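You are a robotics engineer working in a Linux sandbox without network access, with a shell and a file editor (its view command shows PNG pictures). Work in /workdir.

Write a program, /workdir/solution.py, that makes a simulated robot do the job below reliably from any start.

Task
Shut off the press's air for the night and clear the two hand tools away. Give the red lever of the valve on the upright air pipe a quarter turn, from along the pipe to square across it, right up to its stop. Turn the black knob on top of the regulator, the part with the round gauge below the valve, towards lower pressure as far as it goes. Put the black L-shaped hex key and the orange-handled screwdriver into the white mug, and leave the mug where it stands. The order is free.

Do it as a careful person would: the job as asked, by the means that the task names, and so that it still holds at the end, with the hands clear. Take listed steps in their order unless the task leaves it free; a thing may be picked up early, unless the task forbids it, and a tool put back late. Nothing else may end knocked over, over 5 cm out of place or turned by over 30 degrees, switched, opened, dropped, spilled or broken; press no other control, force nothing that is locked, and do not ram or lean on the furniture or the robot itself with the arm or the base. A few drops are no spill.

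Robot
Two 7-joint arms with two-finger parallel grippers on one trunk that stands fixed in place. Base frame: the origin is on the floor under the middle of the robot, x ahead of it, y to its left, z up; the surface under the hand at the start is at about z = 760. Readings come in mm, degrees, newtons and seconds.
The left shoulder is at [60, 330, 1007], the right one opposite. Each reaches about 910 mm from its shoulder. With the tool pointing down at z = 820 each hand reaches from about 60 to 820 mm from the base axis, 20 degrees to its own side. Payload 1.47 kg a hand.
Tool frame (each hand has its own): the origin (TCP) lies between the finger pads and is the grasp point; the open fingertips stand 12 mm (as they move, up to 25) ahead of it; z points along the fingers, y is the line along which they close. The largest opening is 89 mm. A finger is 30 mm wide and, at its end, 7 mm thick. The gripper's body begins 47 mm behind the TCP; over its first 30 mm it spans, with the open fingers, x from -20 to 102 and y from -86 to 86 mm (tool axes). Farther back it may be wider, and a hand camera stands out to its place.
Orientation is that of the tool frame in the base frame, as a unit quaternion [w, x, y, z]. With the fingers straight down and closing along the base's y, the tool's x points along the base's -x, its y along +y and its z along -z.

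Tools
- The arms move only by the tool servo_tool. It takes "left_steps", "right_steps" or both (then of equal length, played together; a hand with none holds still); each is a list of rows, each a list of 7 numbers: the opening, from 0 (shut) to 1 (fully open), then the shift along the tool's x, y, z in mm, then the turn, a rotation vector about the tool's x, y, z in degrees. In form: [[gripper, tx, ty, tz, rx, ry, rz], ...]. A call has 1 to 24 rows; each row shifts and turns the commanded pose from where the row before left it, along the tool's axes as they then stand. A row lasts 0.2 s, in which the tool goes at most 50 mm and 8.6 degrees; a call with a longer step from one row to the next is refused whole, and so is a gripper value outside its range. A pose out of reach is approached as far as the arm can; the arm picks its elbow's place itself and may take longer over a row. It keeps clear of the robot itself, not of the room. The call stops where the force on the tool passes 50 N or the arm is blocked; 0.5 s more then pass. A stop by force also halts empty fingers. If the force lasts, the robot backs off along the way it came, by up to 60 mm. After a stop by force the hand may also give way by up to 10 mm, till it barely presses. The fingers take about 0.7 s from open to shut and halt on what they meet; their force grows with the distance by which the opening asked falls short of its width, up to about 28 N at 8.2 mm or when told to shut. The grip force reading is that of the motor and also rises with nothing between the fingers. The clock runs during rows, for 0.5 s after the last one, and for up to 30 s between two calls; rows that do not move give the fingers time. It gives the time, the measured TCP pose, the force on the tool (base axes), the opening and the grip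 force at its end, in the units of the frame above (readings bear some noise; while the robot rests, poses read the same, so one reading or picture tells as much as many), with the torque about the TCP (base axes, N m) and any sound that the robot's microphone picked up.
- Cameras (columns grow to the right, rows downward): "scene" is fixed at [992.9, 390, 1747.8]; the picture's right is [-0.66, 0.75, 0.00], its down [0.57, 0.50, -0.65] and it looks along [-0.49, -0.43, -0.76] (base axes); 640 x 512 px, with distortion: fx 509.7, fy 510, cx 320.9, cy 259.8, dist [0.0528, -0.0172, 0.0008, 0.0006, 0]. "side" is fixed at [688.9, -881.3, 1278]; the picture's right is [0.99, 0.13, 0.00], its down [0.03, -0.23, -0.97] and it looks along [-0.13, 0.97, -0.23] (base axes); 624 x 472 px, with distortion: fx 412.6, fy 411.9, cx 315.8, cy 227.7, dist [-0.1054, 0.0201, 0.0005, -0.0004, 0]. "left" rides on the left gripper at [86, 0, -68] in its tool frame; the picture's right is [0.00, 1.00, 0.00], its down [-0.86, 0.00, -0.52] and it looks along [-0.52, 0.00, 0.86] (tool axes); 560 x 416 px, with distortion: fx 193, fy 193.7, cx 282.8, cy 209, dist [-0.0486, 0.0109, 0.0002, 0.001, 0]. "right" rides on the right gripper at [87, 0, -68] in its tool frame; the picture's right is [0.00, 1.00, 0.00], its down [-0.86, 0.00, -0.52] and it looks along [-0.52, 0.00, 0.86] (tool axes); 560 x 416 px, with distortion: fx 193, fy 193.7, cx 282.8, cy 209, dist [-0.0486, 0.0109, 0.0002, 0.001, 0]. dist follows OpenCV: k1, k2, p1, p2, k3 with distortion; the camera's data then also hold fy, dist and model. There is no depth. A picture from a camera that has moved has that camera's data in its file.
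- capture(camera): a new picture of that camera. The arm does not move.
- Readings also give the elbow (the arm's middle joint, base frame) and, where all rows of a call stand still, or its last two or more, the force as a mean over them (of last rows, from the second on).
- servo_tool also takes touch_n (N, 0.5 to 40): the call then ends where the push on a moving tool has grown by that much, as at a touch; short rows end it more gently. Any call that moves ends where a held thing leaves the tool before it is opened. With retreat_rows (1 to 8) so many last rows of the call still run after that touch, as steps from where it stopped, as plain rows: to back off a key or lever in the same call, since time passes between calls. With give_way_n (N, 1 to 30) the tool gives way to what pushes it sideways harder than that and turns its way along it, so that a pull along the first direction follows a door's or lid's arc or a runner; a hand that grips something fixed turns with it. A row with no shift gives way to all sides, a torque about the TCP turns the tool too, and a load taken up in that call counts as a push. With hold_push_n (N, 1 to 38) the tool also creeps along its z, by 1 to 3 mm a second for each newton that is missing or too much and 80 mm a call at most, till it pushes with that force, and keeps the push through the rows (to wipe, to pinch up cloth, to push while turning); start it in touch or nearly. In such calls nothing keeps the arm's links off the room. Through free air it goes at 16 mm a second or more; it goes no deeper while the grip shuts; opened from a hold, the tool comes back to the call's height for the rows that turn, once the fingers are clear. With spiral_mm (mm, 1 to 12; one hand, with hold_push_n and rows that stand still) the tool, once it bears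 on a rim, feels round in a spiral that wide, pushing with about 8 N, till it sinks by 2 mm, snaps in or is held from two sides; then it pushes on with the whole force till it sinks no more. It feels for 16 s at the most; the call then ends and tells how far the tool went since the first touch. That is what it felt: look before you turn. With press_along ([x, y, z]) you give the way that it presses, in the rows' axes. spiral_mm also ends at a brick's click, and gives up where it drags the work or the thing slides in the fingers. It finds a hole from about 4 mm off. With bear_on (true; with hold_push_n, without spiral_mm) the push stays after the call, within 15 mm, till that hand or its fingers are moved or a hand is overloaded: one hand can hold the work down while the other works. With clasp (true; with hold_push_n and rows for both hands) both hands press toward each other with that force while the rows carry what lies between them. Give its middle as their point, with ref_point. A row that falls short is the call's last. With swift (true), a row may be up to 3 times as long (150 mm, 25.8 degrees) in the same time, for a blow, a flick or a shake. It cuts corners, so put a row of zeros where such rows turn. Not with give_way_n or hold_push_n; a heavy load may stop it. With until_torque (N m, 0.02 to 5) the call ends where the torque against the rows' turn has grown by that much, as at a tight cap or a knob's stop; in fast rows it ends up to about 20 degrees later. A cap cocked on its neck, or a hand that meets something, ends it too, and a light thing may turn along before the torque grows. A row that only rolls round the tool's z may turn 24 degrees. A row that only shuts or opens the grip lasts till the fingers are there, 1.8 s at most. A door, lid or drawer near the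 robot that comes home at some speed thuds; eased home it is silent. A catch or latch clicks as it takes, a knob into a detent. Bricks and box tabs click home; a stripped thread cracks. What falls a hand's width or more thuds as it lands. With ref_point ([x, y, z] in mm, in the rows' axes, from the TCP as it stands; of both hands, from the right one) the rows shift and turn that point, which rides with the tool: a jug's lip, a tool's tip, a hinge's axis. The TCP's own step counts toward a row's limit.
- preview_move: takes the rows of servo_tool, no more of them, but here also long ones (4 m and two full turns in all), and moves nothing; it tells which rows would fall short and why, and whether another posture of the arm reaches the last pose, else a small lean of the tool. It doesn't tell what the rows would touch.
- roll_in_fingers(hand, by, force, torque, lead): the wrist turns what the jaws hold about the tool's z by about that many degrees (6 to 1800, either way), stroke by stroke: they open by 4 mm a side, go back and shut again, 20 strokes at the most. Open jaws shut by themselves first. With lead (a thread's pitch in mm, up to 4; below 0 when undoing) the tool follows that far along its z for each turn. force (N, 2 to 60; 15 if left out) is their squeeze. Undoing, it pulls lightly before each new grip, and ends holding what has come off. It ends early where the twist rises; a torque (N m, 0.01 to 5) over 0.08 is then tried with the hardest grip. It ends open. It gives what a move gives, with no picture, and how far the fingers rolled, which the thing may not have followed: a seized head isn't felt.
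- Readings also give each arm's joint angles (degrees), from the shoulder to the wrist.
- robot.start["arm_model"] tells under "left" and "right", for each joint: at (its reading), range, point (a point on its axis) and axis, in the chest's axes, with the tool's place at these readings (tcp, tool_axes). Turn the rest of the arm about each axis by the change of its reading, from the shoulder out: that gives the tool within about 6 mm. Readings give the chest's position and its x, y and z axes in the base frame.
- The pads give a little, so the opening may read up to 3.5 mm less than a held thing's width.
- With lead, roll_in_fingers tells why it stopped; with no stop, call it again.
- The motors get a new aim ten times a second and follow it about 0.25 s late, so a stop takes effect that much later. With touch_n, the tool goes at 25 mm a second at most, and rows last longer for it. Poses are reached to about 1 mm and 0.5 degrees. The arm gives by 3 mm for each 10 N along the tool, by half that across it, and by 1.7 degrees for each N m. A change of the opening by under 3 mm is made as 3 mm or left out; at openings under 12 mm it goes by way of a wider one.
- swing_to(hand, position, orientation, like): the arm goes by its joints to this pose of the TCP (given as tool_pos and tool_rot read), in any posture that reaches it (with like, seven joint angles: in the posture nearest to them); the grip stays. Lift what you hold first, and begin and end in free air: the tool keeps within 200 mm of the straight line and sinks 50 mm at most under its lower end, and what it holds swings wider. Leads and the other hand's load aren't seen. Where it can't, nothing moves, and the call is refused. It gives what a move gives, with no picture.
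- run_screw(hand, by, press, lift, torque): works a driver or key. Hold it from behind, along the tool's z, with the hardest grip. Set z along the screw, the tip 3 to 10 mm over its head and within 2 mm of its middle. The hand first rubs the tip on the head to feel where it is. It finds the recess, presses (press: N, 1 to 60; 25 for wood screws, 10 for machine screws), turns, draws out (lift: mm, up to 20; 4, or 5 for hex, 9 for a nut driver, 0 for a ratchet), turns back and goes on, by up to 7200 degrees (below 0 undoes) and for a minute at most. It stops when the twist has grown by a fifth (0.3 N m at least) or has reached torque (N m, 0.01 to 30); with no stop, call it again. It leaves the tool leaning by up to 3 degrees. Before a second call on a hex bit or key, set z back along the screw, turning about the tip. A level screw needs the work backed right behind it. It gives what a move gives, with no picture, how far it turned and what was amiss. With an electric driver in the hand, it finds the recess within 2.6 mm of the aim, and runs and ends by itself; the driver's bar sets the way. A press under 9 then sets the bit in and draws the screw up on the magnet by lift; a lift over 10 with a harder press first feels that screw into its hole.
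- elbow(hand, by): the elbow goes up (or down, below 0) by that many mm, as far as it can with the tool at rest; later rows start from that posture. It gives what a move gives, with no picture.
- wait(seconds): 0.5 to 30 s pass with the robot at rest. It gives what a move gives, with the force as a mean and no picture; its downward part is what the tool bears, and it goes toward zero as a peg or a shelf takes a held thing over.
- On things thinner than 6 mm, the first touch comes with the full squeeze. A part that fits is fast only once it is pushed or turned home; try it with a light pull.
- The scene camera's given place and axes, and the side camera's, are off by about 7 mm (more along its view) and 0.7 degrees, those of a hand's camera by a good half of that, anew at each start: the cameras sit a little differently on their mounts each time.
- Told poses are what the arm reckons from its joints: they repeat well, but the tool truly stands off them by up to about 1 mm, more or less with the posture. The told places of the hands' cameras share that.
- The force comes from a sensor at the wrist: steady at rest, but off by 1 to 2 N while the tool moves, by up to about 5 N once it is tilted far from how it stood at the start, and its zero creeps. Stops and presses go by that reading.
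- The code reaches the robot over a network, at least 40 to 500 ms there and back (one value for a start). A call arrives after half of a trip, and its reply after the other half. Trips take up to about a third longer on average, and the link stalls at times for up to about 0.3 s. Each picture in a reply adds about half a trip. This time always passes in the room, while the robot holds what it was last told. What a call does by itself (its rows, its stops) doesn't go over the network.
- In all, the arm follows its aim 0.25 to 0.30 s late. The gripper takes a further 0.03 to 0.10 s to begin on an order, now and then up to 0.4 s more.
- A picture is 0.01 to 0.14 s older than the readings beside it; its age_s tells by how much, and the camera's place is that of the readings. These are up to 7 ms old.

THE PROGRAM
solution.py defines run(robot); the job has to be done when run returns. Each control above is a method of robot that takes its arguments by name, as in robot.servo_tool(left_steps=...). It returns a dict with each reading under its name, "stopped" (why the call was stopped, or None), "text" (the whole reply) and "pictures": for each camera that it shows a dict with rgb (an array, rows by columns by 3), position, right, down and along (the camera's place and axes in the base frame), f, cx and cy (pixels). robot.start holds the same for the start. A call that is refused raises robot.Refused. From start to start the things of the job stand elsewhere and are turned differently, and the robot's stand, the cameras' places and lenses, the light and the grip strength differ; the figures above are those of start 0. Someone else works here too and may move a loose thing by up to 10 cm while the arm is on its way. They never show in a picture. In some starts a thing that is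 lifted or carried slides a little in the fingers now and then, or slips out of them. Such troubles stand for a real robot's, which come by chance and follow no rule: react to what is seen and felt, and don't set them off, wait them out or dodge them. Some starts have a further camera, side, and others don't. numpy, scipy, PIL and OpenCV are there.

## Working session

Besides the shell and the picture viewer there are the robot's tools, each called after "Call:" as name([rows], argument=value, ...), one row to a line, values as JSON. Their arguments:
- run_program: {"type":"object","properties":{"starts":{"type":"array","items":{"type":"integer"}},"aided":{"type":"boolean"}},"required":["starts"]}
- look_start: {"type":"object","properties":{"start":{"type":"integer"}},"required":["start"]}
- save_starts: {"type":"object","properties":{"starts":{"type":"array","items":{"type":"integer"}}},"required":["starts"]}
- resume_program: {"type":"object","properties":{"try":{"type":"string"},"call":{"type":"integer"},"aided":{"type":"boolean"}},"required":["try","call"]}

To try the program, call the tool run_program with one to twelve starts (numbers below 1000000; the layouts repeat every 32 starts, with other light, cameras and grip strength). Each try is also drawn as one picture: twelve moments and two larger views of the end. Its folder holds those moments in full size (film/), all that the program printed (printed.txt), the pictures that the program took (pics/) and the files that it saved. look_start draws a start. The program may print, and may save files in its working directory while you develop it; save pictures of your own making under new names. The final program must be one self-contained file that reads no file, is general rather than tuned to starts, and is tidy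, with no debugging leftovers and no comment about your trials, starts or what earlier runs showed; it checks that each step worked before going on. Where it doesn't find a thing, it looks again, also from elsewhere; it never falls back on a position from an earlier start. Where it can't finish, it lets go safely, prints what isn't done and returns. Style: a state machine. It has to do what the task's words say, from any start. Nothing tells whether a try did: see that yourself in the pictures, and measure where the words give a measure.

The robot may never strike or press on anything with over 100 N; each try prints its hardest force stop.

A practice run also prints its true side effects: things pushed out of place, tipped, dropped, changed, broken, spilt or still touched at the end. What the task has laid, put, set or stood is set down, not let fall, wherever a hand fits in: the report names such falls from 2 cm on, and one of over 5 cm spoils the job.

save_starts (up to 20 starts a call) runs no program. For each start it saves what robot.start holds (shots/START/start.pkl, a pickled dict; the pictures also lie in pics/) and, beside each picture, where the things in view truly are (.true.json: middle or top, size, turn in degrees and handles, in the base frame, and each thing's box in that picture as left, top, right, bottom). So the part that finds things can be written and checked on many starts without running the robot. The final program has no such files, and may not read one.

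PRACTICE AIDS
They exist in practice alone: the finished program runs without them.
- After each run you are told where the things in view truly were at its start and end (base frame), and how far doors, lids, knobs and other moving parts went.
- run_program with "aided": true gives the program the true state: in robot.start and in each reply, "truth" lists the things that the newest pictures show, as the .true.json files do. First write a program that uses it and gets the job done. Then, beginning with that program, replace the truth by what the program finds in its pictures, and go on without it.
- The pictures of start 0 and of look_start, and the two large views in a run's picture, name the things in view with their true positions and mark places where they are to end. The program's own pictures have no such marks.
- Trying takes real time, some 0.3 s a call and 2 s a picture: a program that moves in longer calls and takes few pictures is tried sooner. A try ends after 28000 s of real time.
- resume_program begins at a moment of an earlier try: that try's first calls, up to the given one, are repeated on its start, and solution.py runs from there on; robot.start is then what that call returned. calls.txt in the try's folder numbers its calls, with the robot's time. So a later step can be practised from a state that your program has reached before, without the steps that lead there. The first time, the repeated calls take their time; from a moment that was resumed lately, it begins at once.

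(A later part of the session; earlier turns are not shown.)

View /workdir/v/h.png

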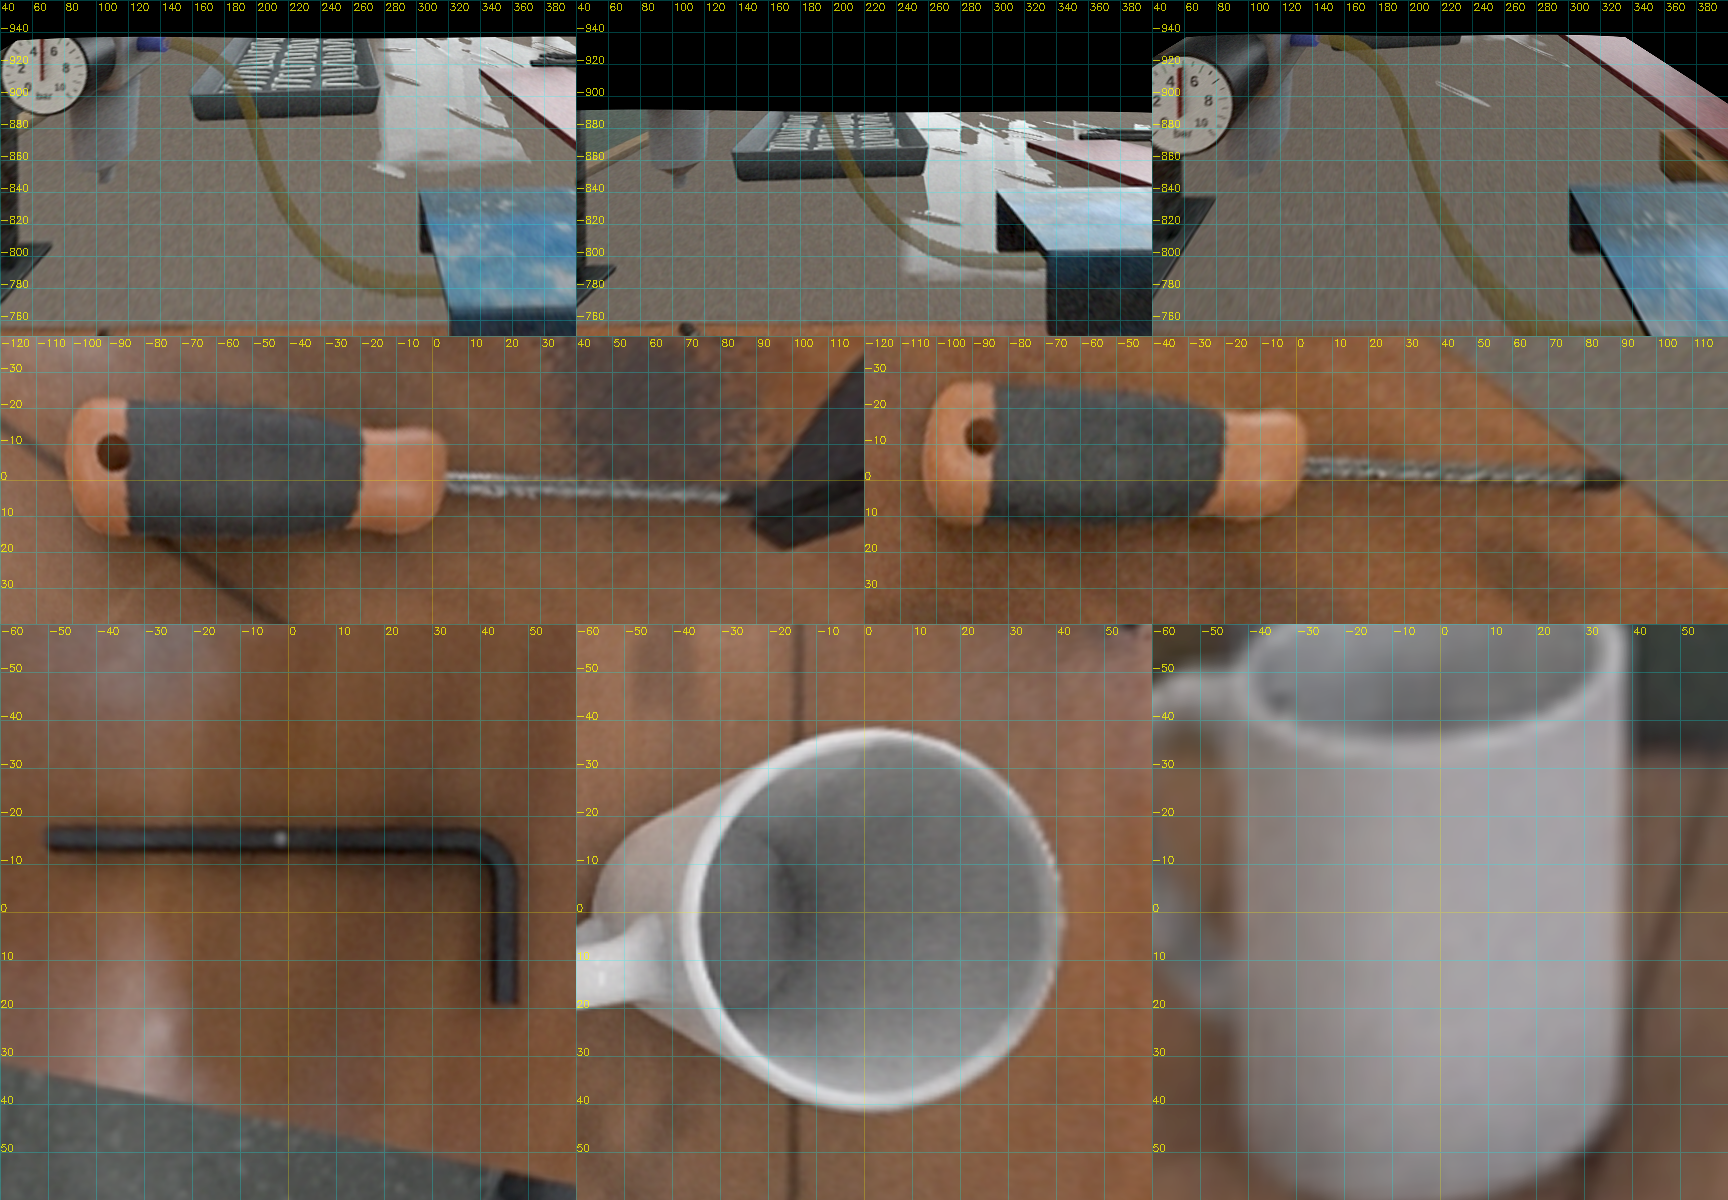

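```bash
mkdir -p /workdir/src; cd /workdir; cat > src/a_head.py <<'E'
"""Shut off the press's air and put the hex key and the screwdriver into the mug.

Lengths are in mm and angles in degrees, in the base frame unless said otherwise.
A pose is a pair (point, rotation matrix).
"""
import itertools
from dataclasses import dataclass, field

import cv2
import numpy as np
from scipy import ndimage, optimize
from scipy.spatial.transform import Rotation

X, Y, Z = np.eye(3)
HANDS = ("left", "right")
BENCH = 760.0            # height of the bench top
WIDEST = 89.0            # largest opening of the fingers

# The air fitting, in its own frame: origin on the floor under the pipe, x from the
# lever towards the pipe, y away from the regulator.
PIVOT = np.array([-29.0, 0.0, 1125.0])
SLEEVE = (28.0, 101.0)   # the lever's red sleeve, from the pivot
SLEEVE_HALF = (4.0, 9.0)
KNOB = np.array([0.0, -95.0, 956.0])
KNOB_RADIUS, KNOB_HEIGHT = 16.5, 30.0
DIAL = np.array([-42.0, -95.0, 931.0])
DIAL_RADIUS = 21.5

MUG_INNER, MUG_OUTER = 36.0, 39.5
MUG_FLOOR, MUG_RIM = BENCH + 8, BENCH + 95


class Setback(Exception):
    """A step did not work out; the state machine decides what to try next."""


# ---------------------------------------------------------------- geometry

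def unit(v):
    v = np.asarray(v, float)
    return v / np.maximum(np.linalg.norm(v, axis=-1, keepdims=True), 1e-12)


def turn(axis, degrees):
    return Rotation.from_rotvec(unit(axis) * np.radians(degrees)).as_matrix()


def heading(degrees):
    return np.array([np.cos(np.radians(degrees)), np.sin(np.radians(degrees)), 0.0])


def bearing(v):
    return np.degrees(np.arctan2(v[1], v[0]))


def wrap(degrees):
    return (degrees + 180) % 360 - 180


def axes(z, x):
    """The rotation with this z axis, and its x axis as near to x as can be."""
    z = unit(z)
    x = unit(x - z * (x @ z))
    return np.column_stack([x, np.cross(z, x), z])


def aimed(yaw, pitch):
    """The tool pointing towards yaw and down by pitch, with its camera on top."""
    return turn(Z, yaw) @ turn(Y, pitch) @ axes(X, Z)


def rotvec(R):
    return Rotation.from_matrix(R).as_rotvec()


def into(pose, points):
    return (np.asarray(points, float) - pose[0]) @ pose[1]


def out_of(pose, points):
    return np.asarray(points, float) @ pose[1].T + pose[0]


def shifted(pose, by):
    return pose[0] + by, pose[1]


def backed(pose, by):
    return shifted(pose, -by * pose[1][:, 2])


def chain(first, last, count):
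    return np.linspace(np.array(first, float), np.array(last, float), count)


E
cat > src/b_arm.py <<'E'
# ---------------------------------------------------------------- the robot's shape

# Balls that wrap the left arm stretched upward: link, place from the shoulder, radius.
LINK_BALLS = np.array([
    (1, 0, -78, 0, 52), (1, 0, -78, 55, 50), (1, 0, -75, 110, 52), (1, 0, -35, 130, 50),
    (1, 0, 0, 150, 48), (1, 0, 0, 195, 48), (2, 0, 0, 230, 47), (2, 25, -15, 270, 50),
    (2, 52, -28, 293, 52), (3, 52, 30, 293, 48), (3, 52, 70, 293, 47), (3, 15, 65, 340, 47),
    (3, -25, 45, 375, 47), (3, -25, 0, 385, 50), (3, -25, 0, 430, 47), (4, -25, 0, 475, 47),
    (4, -25, 25, 515, 38), (4, -25, 55, 555, 33), (4, -25, 65, 595, 32), (4, -25, 55, 635, 42),
    (5, -25, -15, 635, 47), (5, -25, 20, 635, 45), (5, -65, -10, 640, 50), (5, -101, 0, 620, 42),
    (5, -101, 0, 665, 45), (5, -101, 0, 705, 40)], float)
UPPER_ARM = int(np.sum(LINK_BALLS[:, 0] <= 2))
PALM_BALLS = np.array(
    [(x, y, -53, 8) for x in (-15, 15) for y in (-42, -21, 0, 21, 42)]
    + [(0, y, -69, 25) for y in (-28, 0, 28)]
    + [(0, y, -97, 31) for y in (-22, 22)] + [(0, y, -126, 37) for y in (-14, 14)]
    + [(0, 0, -155, 40), (-42, 0, -99, 28), (58, 0, -105, 14), (90, 0, -80, 25)], float)
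CAMERA_AT = np.array([86.5, 0.0, -68.0])
CAMERA_TILT = 31.2


def tip_reach(width):
    """How far the fingertips stand ahead of the TCP; they swing on a parallel linkage."""
    return np.sqrt(55.0 ** 2 - (width / 2 - 9) ** 2) - 30.0


def finger_balls(width):
    tip, inner = tip_reach(width), width / 2
    one = [(x, inner + 3.5, tip - 3.5, 3.5) for x in (-11.5, 0, 11.5)]
    one += [(x, inner + 6, tip - back, 6) for x in (-9, 9) for back in (14, 24, 34)]
    one += [(x, inner + 10, tip - 46, 11) for x in (-4, 4)]
    one += chain((0, inner + 20, tip - 48, 8), (0, 47 + 0.35 * width, -40 - 0.3 * width, 8), 3).tolist()
    one = np.array(one)
    return np.vstack([one, one * (1, -1, 1, 1)])


def tip_corners(width):
    return np.array([(x, y, tip_reach(width)) for x in (-15, 15) for y in (-width / 2 - 7, width / 2 + 7)])


class Arm:
    """Kinematics of one arm, for many postures at once."""

    def __init__(self, start, hand):
        model = start["arm_model"][hand]
        chest = (np.array(start["chest position"]), np.array(start["chest axes"]).T)
        self.limits = np.array(model["range"], float)
        self.mirror = 1.0 if hand == "left" else -1.0
        self._describe(out_of(chest, model["point"]), unit(model["axis"]) @ chest[1].T,
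                       out_of(chest, model["tcp"]), chest[1] @ np.array(model["tool_axes"]).T)
        tcp, R, points, lines, _ = self.forward(-np.array([model["at"]]))
        self._describe(points[0], lines[0], tcp[0], Rotation.from_matrix(R[0]).as_matrix())
        self.shoulder = self.points[0]
        self.link_points = self.shoulder + LINK_BALLS[:, 1:4] * (1, self.mirror, 1)
        self.parked = np.array([-35.0, -25.0, 0.0, 80.0, 0.0, 122.0, 0.0])

    def _describe(self, points, lines, tcp, R):
        self.points, self.lines, self.tcp, self.tool = points, lines, tcp, R
        self.skew = np.array([np.cross(np.eye(3), line) for line in lines])

    def forward(self, q):
        """The tool's pose, each joint's place and axis, and each link's displacement."""
        sin, cos = np.sin(np.radians(q))[..., None, None], np.cos(np.radians(q))[..., None, None]
        R, t = np.broadcast_to(np.eye(3), (len(q), 3, 3)), np.zeros((len(q), 3))
        points, lines, links = [], [], []
        for i, (point, line, skew) in enumerate(zip(self.points, self.lines, self.skew)):
            points.append(R @ point + t)
            lines.append(R @ line)
            R = R @ (np.eye(3) + sin[:, i] * skew + (1 - cos[:, i]) * (skew @ skew))
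            t = points[-1] - R @ point
            links.append((t, R))
        return R @ self.tcp + t, R @ self.tool, np.stack(points, 1), np.stack(lines, 1), links

    def pose(self, q):
        tcp, R = self.forward(np.array([q], float))[:2]
        return tcp[0], R[0]

    def settle(self, q, points, turns, rounds, damping):
        """Least joint motion towards the poses, as the servo does it; also what is still missing."""
        for left in range(rounds, -1, -1):
            tcp, R, places, lines, _ = self.forward(q)
            E = turns @ R.transpose(0, 2, 1)
            sine = np.stack([E[:, 2, 1] - E[:, 1, 2], E[:, 0, 2] - E[:, 2, 0], E[:, 1, 0] - E[:, 0, 1]], 1) / 2
            angle = np.arctan2(np.linalg.norm(sine, axis=1), (np.trace(E, axis1=1, axis2=2) - 1) / 2)
            error = np.hstack([(points - tcp) / 200, unit(sine) * angle[:, None]])
            if not left:
                return q, 200 * np.linalg.norm(error, axis=1)
            Jt = np.concatenate([np.cross(lines, tcp[:, None] - places) / 200, lines], 2)
            J = Jt.transpose(0, 2, 1)
            step = (Jt @ np.linalg.solve(J @ Jt + damping * np.eye(6), error[..., None]))[..., 0]
            step *= np.minimum(1, 0.5 / (np.abs(step).max(1, keepdims=True) + 1e-9))
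            q = np.clip(q + np.degrees(step), self.limits[:, 0], self.limits[:, 1])

    def easy(self, q):
        """Whether the postures keep away from the joints' ends and from the stretched elbow."""
        low = np.maximum(self.limits[:, 0] + 14, (-161, -100, -161, 27, -161, -80, -161))
        high = np.minimum(self.limits[:, 1] - 14, (161, 100, 161, 158, 161, 150, 161))
        return np.all((q >= low) & (q <= high), axis=-1)

    def guesses(self, points, rng):
        """Random elbow-up postures that face the points."""
        count = len(points)
        offset = points - self.shoulder
        swivel = rng.normal(0, 30, count)
        facing = -self.mirror * np.degrees(np.arctan2(offset[:, 1], offset[:, 0]))
        return np.column_stack([facing - swivel, rng.uniform(5, 55, count), swivel, rng.uniform(60, 110, count),
                                rng.uniform(-130, 130, count), rng.uniform(-40, 90, count),
                                rng.uniform(-130, 130, count)])

    def balls(self, q, in_tool):
        """Centres of the balls of the links, followed by those that ride with the tool."""
        tcp, R, _, _, links = self.forward(q)
        centres = [links[int(k)][1] @ point + links[int(k)][0] for k, point in zip(LINK_BALLS[:, 0], self.link_points)]
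        return np.concatenate([np.stack(centres, 1), in_tool @ R.transpose(0, 2, 1) + tcp[:, None]], 1)


E
cat > src/c_world.py <<'E'
# ---------------------------------------------------------------- things and obstacles

@dataclass
class HandTool:
    """A tool's shape in its own frame; x runs towards the end that goes into the mug first."""
    name: str
    balls: np.ndarray        # centre and radius of balls that wrap it
    height: float            # of its origin over the bench as it lies
    droop: float             # of its x axis as it lies
    foot: np.ndarray         # middle of the end that goes in first
    thickness: float         # where it is held
    opening: float           # of the fingers before they take it


KEY = HandTool("hex key", np.vstack([chain((-45, 0, 0, 2.8), (45, 0, 0, 2.8), 13),
                                     chain((45, 8, 0, 2.8), (45, 31, 0, 2.8), 4)]),
               2.5, 0.0, np.array([47.5, 15.5, 0.0]), 5.0, 24.0)
DRIVER = HandTool("screwdriver", np.vstack([chain((-86, 0, 0, 17), (-53, 0, 0, 16.5), 4),
                                            chain((-38, 0, 0, 15), (-10, 0, 0, 13), 3),
                                            chain((8, 0, 0, 3), (99, 0, 0, 3), 10)]),
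                  13.0, 2.2, np.array([102.0, 0.0, 0.0]), 32.0, 56.0)


def lying(tool, x, y, yaw, flipped=False):
    return np.array([x, y, BENCH + tool.height]), turn(Z, yaw) @ turn(Y, tool.droop) @ turn(X, 180 * flipped)


def standing(x, y, yaw):
    return np.array([x, y, 0.0]), turn(Z, yaw)


def box(pose, low, high):
    middle, half = (np.array(high) + low) / 2, (np.array(high) - low) / 2

    def distance(points):
        over = np.abs(into(pose, points) - middle) - half
        return np.linalg.norm(np.maximum(over, 0), axis=-1) + np.minimum(over.max(-1), 0)
    return distance


def tube(centre, outer, bottom, top, inner=None):
    inner = -outer if inner is None else inner

    def distance(points):
        radius = np.hypot(points[..., 0] - centre[0], points[..., 1] - centre[1])
        aside = np.maximum(radius - outer, inner - radius)
        beyond = np.maximum(points[..., 2] - top, bottom - points[..., 2])
        return np.hypot(np.maximum(aside, 0), np.maximum(beyond, 0)) + np.minimum(np.maximum(aside, beyond), 0)
    return distance


def heap(centres, radii):
    def distance(points):
        square = (points ** 2).sum(-1)[..., None] - 2 * points @ centres.T + (centres ** 2).sum(-1)
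        return (np.sqrt(np.maximum(square, 0)) - radii).min(-1)
    return distance


def lever_pose(fitting, angle):
    """The lever's frame: origin at the pivot, z along the lever."""
    return out_of(fitting, PIVOT), fitting[1] @ turn(-X, angle)


def fixed_equipment(fitting):
    """The air fitting and the equipment that it serves, by name."""
    def at(x, y):
        return out_of(fitting, (x, y, 0))
    bends = [(0, -125, 933), (-5, -175, 922), (-12, -200, 880), (-22, -220, 835), (-32, -250, 810), (-35, -300, 805)]
    hose = np.vstack([chain(a, b, 5) for a, b in zip(bends, bends[1:])])
    return [("pipe", tube(at(0, 0), 12.5, 920, 3000)),
            ("pipe", tube(at(0, 0), 20, 1088, 1160)),
            ("pipe", box(fitting, (-13, -75, 920), (13, 0, 946))),
            ("stand", box(fitting, (-33, -33, BENCH), (33, 33, BENCH + 7))),
            ("stand", box(fitting, (10, -20, BENCH), (24, 20, 1055))),
            ("stand", box(fitting, (-18, -21, 975), (24, 21, 995))),
            ("regulator", box(fitting, (-44, -118, 908), (23, -72, KNOB[2]))),
            ("regulator", tube(at(*KNOB[:2]), 18, 835, 910)),
            ("knob", tube(at(*KNOB[:2]), KNOB_RADIUS, KNOB[2], KNOB[2] + KNOB_HEIGHT)),
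            ("hose", heap(out_of(fitting, hose), 6.0)),
            ("press", box(fitting, (-72, -1400, 798), (15, -299, 836))),
            ("press", box(fitting, (-85, -1400, BENCH), (60, -375, 836))),
            ("press", box(fitting, (-65, -1400, BENCH), (15, -465, 885))),
            ("rods", box(fitting, (-245, -1100, BENCH), (-70, -380, 800))),
            ("rods", box(fitting, (-372, -1100, BENCH), (-245, -437, 800)))]


@dataclass
class World:
    """What has been seen so far."""
    fitting: tuple = None
    lever: float = 0.0
    mug: np.ndarray = None
    on_bench: dict = field(default_factory=dict)     # a tool's name: its pose
    in_mug: set = field(default_factory=set)

    def obstacles(self):
        robot = standing(0, 0, 0)
        found = [("bench", lambda points: points[..., 2] - BENCH),
                 ("robot", tube((-30, 0), 55, 0, 1600)),
                 ("robot", box(robot, (-130, -170, 1470), (70, 170, 1700))),
                 ("robot", tube((60, 330), 62, 0, 1060)), ("robot", tube((60, -330), 62, 0, 1060))]
        if self.fitting is not None:
            found += fixed_equipment(self.fitting)
            found.append(("lever", box(lever_pose(self.fitting, self.lever), (-4, -9, -12), (4, 9, SLEEVE[1]))))
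        if self.mug is not None:
            found.append(("mug", tube(self.mug, MUG_OUTER, BENCH, MUG_RIM, MUG_INNER)))
            found.append(("mug", tube(self.mug, 76, BENCH + 20, MUG_RIM - 10, MUG_OUTER)))
            if DRIVER.name in self.in_mug:
                found.append(("mug", tube(self.mug, 105, MUG_RIM, MUG_RIM + 100)))
        for tool in (KEY, DRIVER):
            if tool.name in self.on_bench:
                found.append((tool.name, heap(out_of(self.on_bench[tool.name], tool.balls[:, :3]), tool.balls[:, 3])))
        return found


E
cat > src/d_plan.py <<'E'
# ---------------------------------------------------------------- planning

@dataclass
class Option:
    """One way to do a piece of work: the tool's poses, joined by straight moves."""
    poses: list
    cost: float = 0.0
    load: np.ndarray = None      # balls of what is carried, in the tool's frame
    detail: object = None


@dataclass
class Work:
    """Options that share their number of poses and what the fingers do on the way to each."""
    options: list
    widths: list
    hardest: int = 0             # the pose that is hardest to reach
    touches: tuple = ()          # what the fingers may touch
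    carrying: range = range(0)   # the poses that are reached with the load
    slack: float = 0.0           # taken off the usual clearances


@dataclass
class Route:
    hand: str
    option: Option
    joints: np.ndarray           # the posture at each pose
    cost: float


class Planner:
    LINK_GAP, PALM_GAP, FINGER_GAP, SWING_GAP = 16.0, 7.0, 3.0, 22.0

    def __init__(self, start, world):
        self.arms = {hand: Arm(start, hand) for hand in HANDS}
        self.world = world
        self.rng = np.random.default_rng(1)

    def surroundings(self, hand, other_joints):
        other = self.arms[HANDS[hand == "left"]]
        in_tool = np.vstack([PALM_BALLS[-11:], (0, 55, -35, 40), (0, -55, -35, 40), (0, 0, -5, 40)])
        centres = other.balls(np.array([other_joints], float), in_tool[:, :3])[0]
        radii = np.r_[LINK_BALLS[:, 4], in_tool[:, 3]] + 15
        return self.world.obstacles() + [("other arm", heap(centres, radii))]

    def room(self, hand, q, width, obstacles, touches=(), load=None, gap=None):
        """For each posture, by how much the nearest part keeps more than its clearance."""
        parts = [PALM_BALLS, finger_balls(width), np.zeros((0, 4)) if load is None else load]
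        in_tool = np.vstack(parts)
        centres = self.arms[hand].balls(q, in_tool[:, :3])
        gaps = np.repeat([self.LINK_GAP, self.PALM_GAP, self.FINGER_GAP, self.FINGER_GAP],
                         [len(LINK_BALLS)] + [len(part) for part in parts])
        radii = np.r_[LINK_BALLS[:, 4], in_tool[:, 3]] + (gaps if gap is None else gap)
        least = np.full(len(q), np.inf)
        for name, distance in obstacles:
            span = slice(UPPER_ARM if name == "robot" else 0,
                         len(LINK_BALLS) + len(PALM_BALLS) if name in touches else None)
            least = np.minimum(least, (distance(centres[:, span]) - radii[span]).min(1))
        return least

    def trace(self, arm, q, first, last):
        """The postures that straight moves lead through, and which of the moves can be made."""
        shift = last[0] - first[0]
        spin = rotvec(first[1].transpose(0, 2, 1) @ last[1])
        count = int(np.ceil(max(1, np.linalg.norm(shift, axis=1).max() / 22,
                                np.degrees(np.linalg.norm(spin, axis=1).max()) / 8)))
        postures, fine = [q], np.ones(len(q), bool)
        for part in np.arange(1, count + 1) / count:
            q, missing = arm.settle(q, first[0] + part * shift,
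                                    first[1] @ Rotation.from_rotvec(part * spin).as_matrix(), 3, 1e-4)
            fine &= (missing < 1) & arm.easy(q) & (np.abs(q - postures[-1]).max(1) < 28)
            postures.append(q)
        return np.stack(postures, 1), fine

    def routes(self, hand, work, joints, from_here, tries):
        """The options that the arm can follow, cheapest first, with the postures of each leg."""
        arm = self.arms[hand]
        points = np.array([[pose[0] for pose in option.poses] for option in work.options])
        turns = np.array([[pose[1] for pose in option.poses] for option in work.options])
        which = np.flatnonzero(np.linalg.norm(points - arm.shoulder, axis=2).max(1) < 907)
        if not len(which):
            return
        count = points.shape[1]
        if from_here:
            q = np.tile(joints, (len(which), 1))
            order = [(k - 1, k) for k in range(count)]
            tcp, R = arm.pose(joints)
            points = np.concatenate([points, np.broadcast_to(tcp, (len(points), 1, 3))], 1)
            turns = np.concatenate([turns, np.broadcast_to(R, (len(points), 1, 3, 3))], 1)
            reached, legs = {-1: q}, {}
        else:
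            which = np.repeat(which, tries)
            goal = points[which, work.hardest], turns[which, work.hardest]
            q, _ = arm.settle(arm.guesses(goal[0], self.rng), *goal, 22, 2e-2)
            q, missing = arm.settle(q, *goal, 8, 1e-4)
            fine = (missing < 0.5) & arm.easy(q)
            which, reached, legs = which[fine], {work.hardest: q[fine]}, {}
            order = [(k + 1, k) for k in range(work.hardest - 1, -1, -1)]
            order += [(k - 1, k) for k in range(work.hardest + 1, count)]
        for a, b in order:
            if not len(which):
                return
            leg, fine = self.trace(arm, reached[a], (points[which, a], turns[which, a]),
                                   (points[which, b], turns[which, b]))
            reached[b], legs[max(a, b)] = leg[:, -1], leg
            which = which[fine]
            reached, legs = ({k: q[fine] for k, q in kept.items()} for kept in (reached, legs))
        if not len(which):
            return
        postures = np.stack([reached[k] for k in range(count)], 1)
        elbow = arm.forward(postures[:, work.hardest])[2][:, 3]
        cost = (np.array([work.options[i].cost for i in which])
                + sum(np.abs(np.diff(leg, axis=1)).max(2).sum(1) for leg in legs.values()) / 100
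                + np.abs(postures[:, 0] - joints).max(1) / 150
                + np.maximum(0, 1250 - elbow[:, 2]) / 150
                + np.maximum(0, np.abs(postures[..., ::2]).max((1, 2)) - 120) / 30
                + np.maximum(0, 45 - postures[..., 3].min(1)) / 15)
        for i in np.argsort(cost):
            yield Route(hand, work.options[which[i]], postures[i], cost[i]), {k: leg[i] for k, leg in legs.items()}

    def plan(self, hand, work, joints, other_joints, from_here=False, tries=6, patience=250):
        """The cheapest route that keeps clear of everything, or None."""
        obstacles = self.surroundings(hand, other_joints)
        best, cleared = None, 0
        for route, legs in itertools.islice(self.routes(hand, work, joints, from_here, tries), patience):
            if best and (route.cost > best.cost or cleared > 12):
                break
            least = np.inf
            if not from_here:
                least = self.room(hand, route.joints[:1], work.widths[0], obstacles, gap=self.SWING_GAP)[0]
            for k in sorted(legs, key=lambda k: abs(k - work.hardest)):
                if least < 0:
                    break
                load = route.option.load if k in work.carrying else None
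                room = self.room(hand, legs[k], work.widths[k], obstacles, work.touches, load)
                least = min(least, room.min() + work.slack)
            if least >= 0:
                cleared += 1
                route.cost += max(0, 8 - least) / 8
                if best is None or route.cost < best.cost:
                    best = route
        return best

    def swing_path(self, hand, first, last, width, other_joints):
        """Postures to swing through from the first to the last, or None."""
        arm, obstacles = self.arms[hand], self.surroundings(hand, other_joints)
        least = min(0, self.room(hand, np.array([first, last]), width, obstacles, gap=self.SWING_GAP).min()) - 1

        def clear(a, b):
            q = chain(a, b, int(np.abs(b - a).max() / 3) + 2)
            return all(self.room(hand, part, width, obstacles, gap=self.SWING_GAP).min() >= least
                       for part in (q[::6], q))

        if clear(first, last):
            return [last]
        vias = np.vstack([(first + last) / 2 + self.rng.normal(0, 22, (60, 7)),
                          first + self.rng.normal(0, 20, (50, 7)), last + self.rng.normal(0, 20, (50, 7)),
                          arm.parked + self.rng.normal(0, 30, (40, 7))])
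        vias = vias[arm.easy(vias) & (self.room(hand, vias, width, obstacles, gap=2 * self.SWING_GAP) > 0)]
        vias = sorted(vias, key=lambda q: np.linalg.norm(q - first) + np.linalg.norm(q - last))
        leaving, arriving = [], []
        for via in vias:
            leaves, arrives = clear(first, via), clear(via, last)
            if leaves and arrives:
                return [via, last]
            leaving += [via] * leaves
            arriving += [via] * arrives
        for a, b in itertools.product(leaving[:12], arriving[:12]):
            if clear(a, b):
                return [a, b, last]
        return None


E
```

```text
(no output)
```

```bash
cd /workdir; ls; ls src dev runs; wc -l src/*; cat src/a_head.py src/b_arm.py
```

```text
dev
pics
runs
shots
solution.py
src
start0
tab.py
v
dev:
V0.npy
V1.npy
V2.npy
V3.npy
V4.npy
V5.npy
base.py
cam0.py
d0.py
e1.py
e2.py
e3.py
e4.py
e5.py
kin0.py
t.py

runs:
003_start0
004_start0
005_start0
006_start0
007_start11
007_start25

src:
a_head.py
b_arm.py
c_world.py
d_plan.py
   95 src/a_head.py
  116 src/b_arm.py
  115 src/c_world.py
  173 src/d_plan.py
  499 total
"""Shut off the press's air and put the hex key and the screwdriver into the mug.

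Lengths are in mm and angles in degrees, in the base frame unless said otherwise.
A pose is a pair (point, rotation matrix).
"""
import itertools
from dataclasses import dataclass, field

import cv2
import numpy as np
from scipy import ndimage, optimize
from scipy.spatial.transform import Rotation

X, Y, Z = np.eye(3)
HANDS = ("left", "right")
BENCH = 760.0            # height of the bench top
WIDEST = 89.0            # largest opening of the fingers

# The air fitting, in its own frame: origin on the floor under the pipe, x from the
# lever towards the pipe, y away from the regulator.
PIVOT = np.array([-29.0, 0.0, 1125.0])
SLEEVE = (28.0, 101.0)   # the lever's red sleeve, from the pivot
SLEEVE_HALF = (4.0, 9.0)
KNOB = np.array([0.0, -95.0, 956.0])
KNOB_RADIUS, KNOB_HEIGHT = 16.5, 30.0
DIAL = np.array([-42.0, -95.0, 931.0])
DIAL_RADIUS = 21.5

MUG_INNER, MUG_OUTER = 36.0, 39.5
MUG_FLOOR, MUG_RIM = BENCH + 8, BENCH + 95


class Setback(Exception):
    """A step did not work out; the state machine decides what to try next."""


# ---------------------------------------------------------------- geometry

def unit(v):
    v = np.asarray(v, float)
    return v / np.maximum(np.linalg.norm(v, axis=-1, keepdims=True), 1e-12)


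def turn(axis, degrees):
    return Rotation.from_rotvec(unit(axis) * np.radians(degrees)).as_matrix()


def heading(degrees):
    return np.array([np.cos(np.radians(degrees)), np.sin(np.radians(degrees)), 0.0])


def bearing(v):
    return np.degrees(np.arctan2(v[1], v[0]))


def wrap(degrees):
    return (degrees + 180) % 360 - 180


def axes(z, x):
    """The rotation with this z axis, and its x axis as near to x as can be."""
    z = unit(z)
    x = unit(x - z * (x @ z))
    return np.column_stack([x, np.cross(z, x), z])


def aimed(yaw, pitch):
    """The tool pointing towards yaw and down by pitch, with its camera on top."""
    return turn(Z, yaw) @ turn(Y, pitch) @ axes(X, Z)


def rotvec(R):
    return Rotation.from_matrix(R).as_rotvec()


def into(pose, points):
    return (np.asarray(points, float) - pose[0]) @ pose[1]


def out_of(pose, points):
    return np.asarray(points, float) @ pose[1].T + pose[0]


def shifted(pose, by):
    return pose[0] + by, pose[1]


def backed(pose, by):
    return shifted(pose, -by * pose[1][:, 2])


def chain(first, last, count):
    return np.linspace(np.array(first, float), np.array(last, float), count)


# ---------------------------------------------------------------- the robot's shape

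# Balls that wrap the left arm stretched upward: link, place from the shoulder, radius.
LINK_BALLS = np.array([
    (1, 0, -78, 0, 52), (1, 0, -78, 55, 50), (1, 0, -75, 110, 52), (1, 0, -35, 130, 50),
    (1, 0, 0, 150, 48), (1, 0, 0, 195, 48), (2, 0, 0, 230, 47), (2, 25, -15, 270, 50),
    (2, 52, -28, 293, 52), (3, 52, 30, 293, 48), (3, 52, 70, 293, 47), (3, 15, 65, 340, 47),
    (3, -25, 45, 375, 47), (3, -25, 0, 385, 50), (3, -25, 0, 430, 47), (4, -25, 0, 475, 47),
    (4, -25, 25, 515, 38), (4, -25, 55, 555, 33), (4, -25, 65, 595, 32), (4, -25, 55, 635, 42),
    (5, -25, -15, 635, 47), (5, -25, 20, 635, 45), (5, -65, -10, 640, 50), (5, -101, 0, 620, 42),
    (5, -101, 0, 665, 45), (5, -101, 0, 705, 40)], float)
UPPER_ARM = int(np.sum(LINK_BALLS[:, 0] <= 2))
PALM_BALLS = np.array(
    [(x, y, -53, 8) for x in (-15, 15) for y in (-42, -21, 0, 21, 42)]
    + [(0, y, -69, 25) for y in (-28, 0, 28)]
    + [(0, y, -97, 31) for y in (-22, 22)] + [(0, y, -126, 37) for y in (-14, 14)]
    + [(0, 0, -155, 40), (-42, 0, -99, 28), (58, 0, -105, 14), (90, 0, -80, 25)], float)
CAMERA_AT = np.array([86.5, 0.0, -68.0])
CAMERA_TILT = 31.2


def tip_reach(width):
    """How far the fingertips stand ahead of the TCP; they swing on a parallel linkage."""
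    return np.sqrt(55.0 ** 2 - (width / 2 - 9) ** 2) - 30.0


def finger_balls(width):
    tip, inner = tip_reach(width), width / 2
    one = [(x, inner + 3.5, tip - 3.5, 3.5) for x in (-11.5, 0, 11.5)]
    one += [(x, inner + 6, tip - back, 6) for x in (-9, 9) for back in (14, 24, 34)]
    one += [(x, inner + 10, tip - 46, 11) for x in (-4, 4)]
    one += chain((0, inner + 20, tip - 48, 8), (0, 47 + 0.35 * width, -40 - 0.3 * width, 8), 3).tolist()
    one = np.array(one)
    return np.vstack([one, one * (1, -1, 1, 1)])


def tip_corners(width):
    return np.array([(x, y, tip_reach(width)) for x in (-15, 15) for y in (-width / 2 - 7, width / 2 + 7)])


class Arm:
    """Kinematics of one arm, for many postures at once."""

    def __init__(self, start, hand):
        model = start["arm_model"][hand]
        chest = (np.array(start["chest position"]), np.array(start["chest axes"]).T)
        self.limits = np.array(model["range"], float)
        self.mirror = 1.0 if hand == "left" else -1.0
        self._describe(out_of(chest, model["point"]), unit(model["axis"]) @ chest[1].T,
                       out_of(chest, model["tcp"]), chest[1] @ np.array(model["tool_axes"]).T)
        tcp, R, points, lines, _ = self.forward(-np.array([model["at"]]))
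        self._describe(points[0], lines[0], tcp[0], Rotation.from_matrix(R[0]).as_matrix())
        self.shoulder = self.points[0]
        self.link_points = self.shoulder + LINK_BALLS[:, 1:4] * (1, self.mirror, 1)
        self.parked = np.array([-35.0, -25.0, 0.0, 80.0, 0.0, 122.0, 0.0])

    def _describe(self, points, lines, tcp, R):
        self.points, self.lines, self.tcp, self.tool = points, lines, tcp, R
        self.skew = np.array([np.cross(np.eye(3), line) for line in lines])

    def forward(self, q):
        """The tool's pose, each joint's place and axis, and each link's displacement."""
        sin, cos = np.sin(np.radians(q))[..., None, None], np.cos(np.radians(q))[..., None, None]
        R, t = np.broadcast_to(np.eye(3), (len(q), 3, 3)), np.zeros((len(q), 3))
        points, lines, links = [], [], []
        for i, (point, line, skew) in enumerate(zip(self.points, self.lines, self.skew)):
            points.append(R @ point + t)
            lines.append(R @ line)
            R = R @ (np.eye(3) + sin[:, i] * skew + (1 - cos[:, i]) * (skew @ skew))
            t = points[-1] - R @ point
            links.append((t, R))
        return R @ self.tcp + t, R @ self.tool, np.stack(points, 1), np.stack(lines, 1), links

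    def pose(self, q):
        tcp, R = self.forward(np.array([q], float))[:2]
        return tcp[0], R[0]

    def settle(self, q, points, turns, rounds, damping):
        """Least joint motion towards the poses, as the servo does it; also what is still missing."""
        for left in range(rounds, -1, -1):
            tcp, R, places, lines, _ = self.forward(q)
            E = turns @ R.transpose(0, 2, 1)
            sine = np.stack([E[:, 2, 1] - E[:, 1, 2], E[:, 0, 2] - E[:, 2, 0], E[:, 1, 0] - E[:, 0, 1]], 1) / 2
            angle = np.arctan2(np.linalg.norm(sine, axis=1), (np.trace(E, axis1=1, axis2=2) - 1) / 2)
            error = np.hstack([(points - tcp) / 200, unit(sine) * angle[:, None]])
            if not left:
                return q, 200 * np.linalg.norm(error, axis=1)
            Jt = np.concatenate([np.cross(lines, tcp[:, None] - places) / 200, lines], 2)
            J = Jt.transpose(0, 2, 1)
            step = (Jt @ np.linalg.solve(J @ Jt + damping * np.eye(6), error[..., None]))[..., 0]
            step *= np.minimum(1, 0.5 / (np.abs(step).max(1, keepdims=True) + 1e-9))
            q = np.clip(q + np.degrees(step), self.limits[:, 0], self.limits[:, 1])

    def easy(self, q):
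        """Whether the postures keep away from the joints' ends and from the stretched elbow."""
        low = np.maximum(self.limits[:, 0] + 14, (-161, -100, -161, 27, -161, -80, -161))
        high = np.minimum(self.limits[:, 1] - 14, (161, 100, 161, 158, 161, 150, 161))
        return np.all((q >= low) & (q <= high), axis=-1)

    def guesses(self, points, rng):
        """Random elbow-up postures that face the points."""
        count = len(points)
        offset = points - self.shoulder
        swivel = rng.normal(0, 30, count)
        facing = -self.mirror * np.degrees(np.arctan2(offset[:, 1], offset[:, 0]))
        return np.column_stack([facing - swivel, rng.uniform(5, 55, count), swivel, rng.uniform(60, 110, count),
                                rng.uniform(-130, 130, count), rng.uniform(-40, 90, count),
                                rng.uniform(-130, 130, count)])

    def balls(self, q, in_tool):
        """Centres of the balls of the links, followed by those that ride with the tool."""
        tcp, R, _, _, links = self.forward(q)
        centres = [links[int(k)][1] @ point + links[int(k)][0] for k, point in zip(LINK_BALLS[:, 0], self.link_points)]
        return np.concatenate([np.stack(centres, 1), in_tool @ R.transpose(0, 2, 1) + tcp[:, None]], 1)
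```

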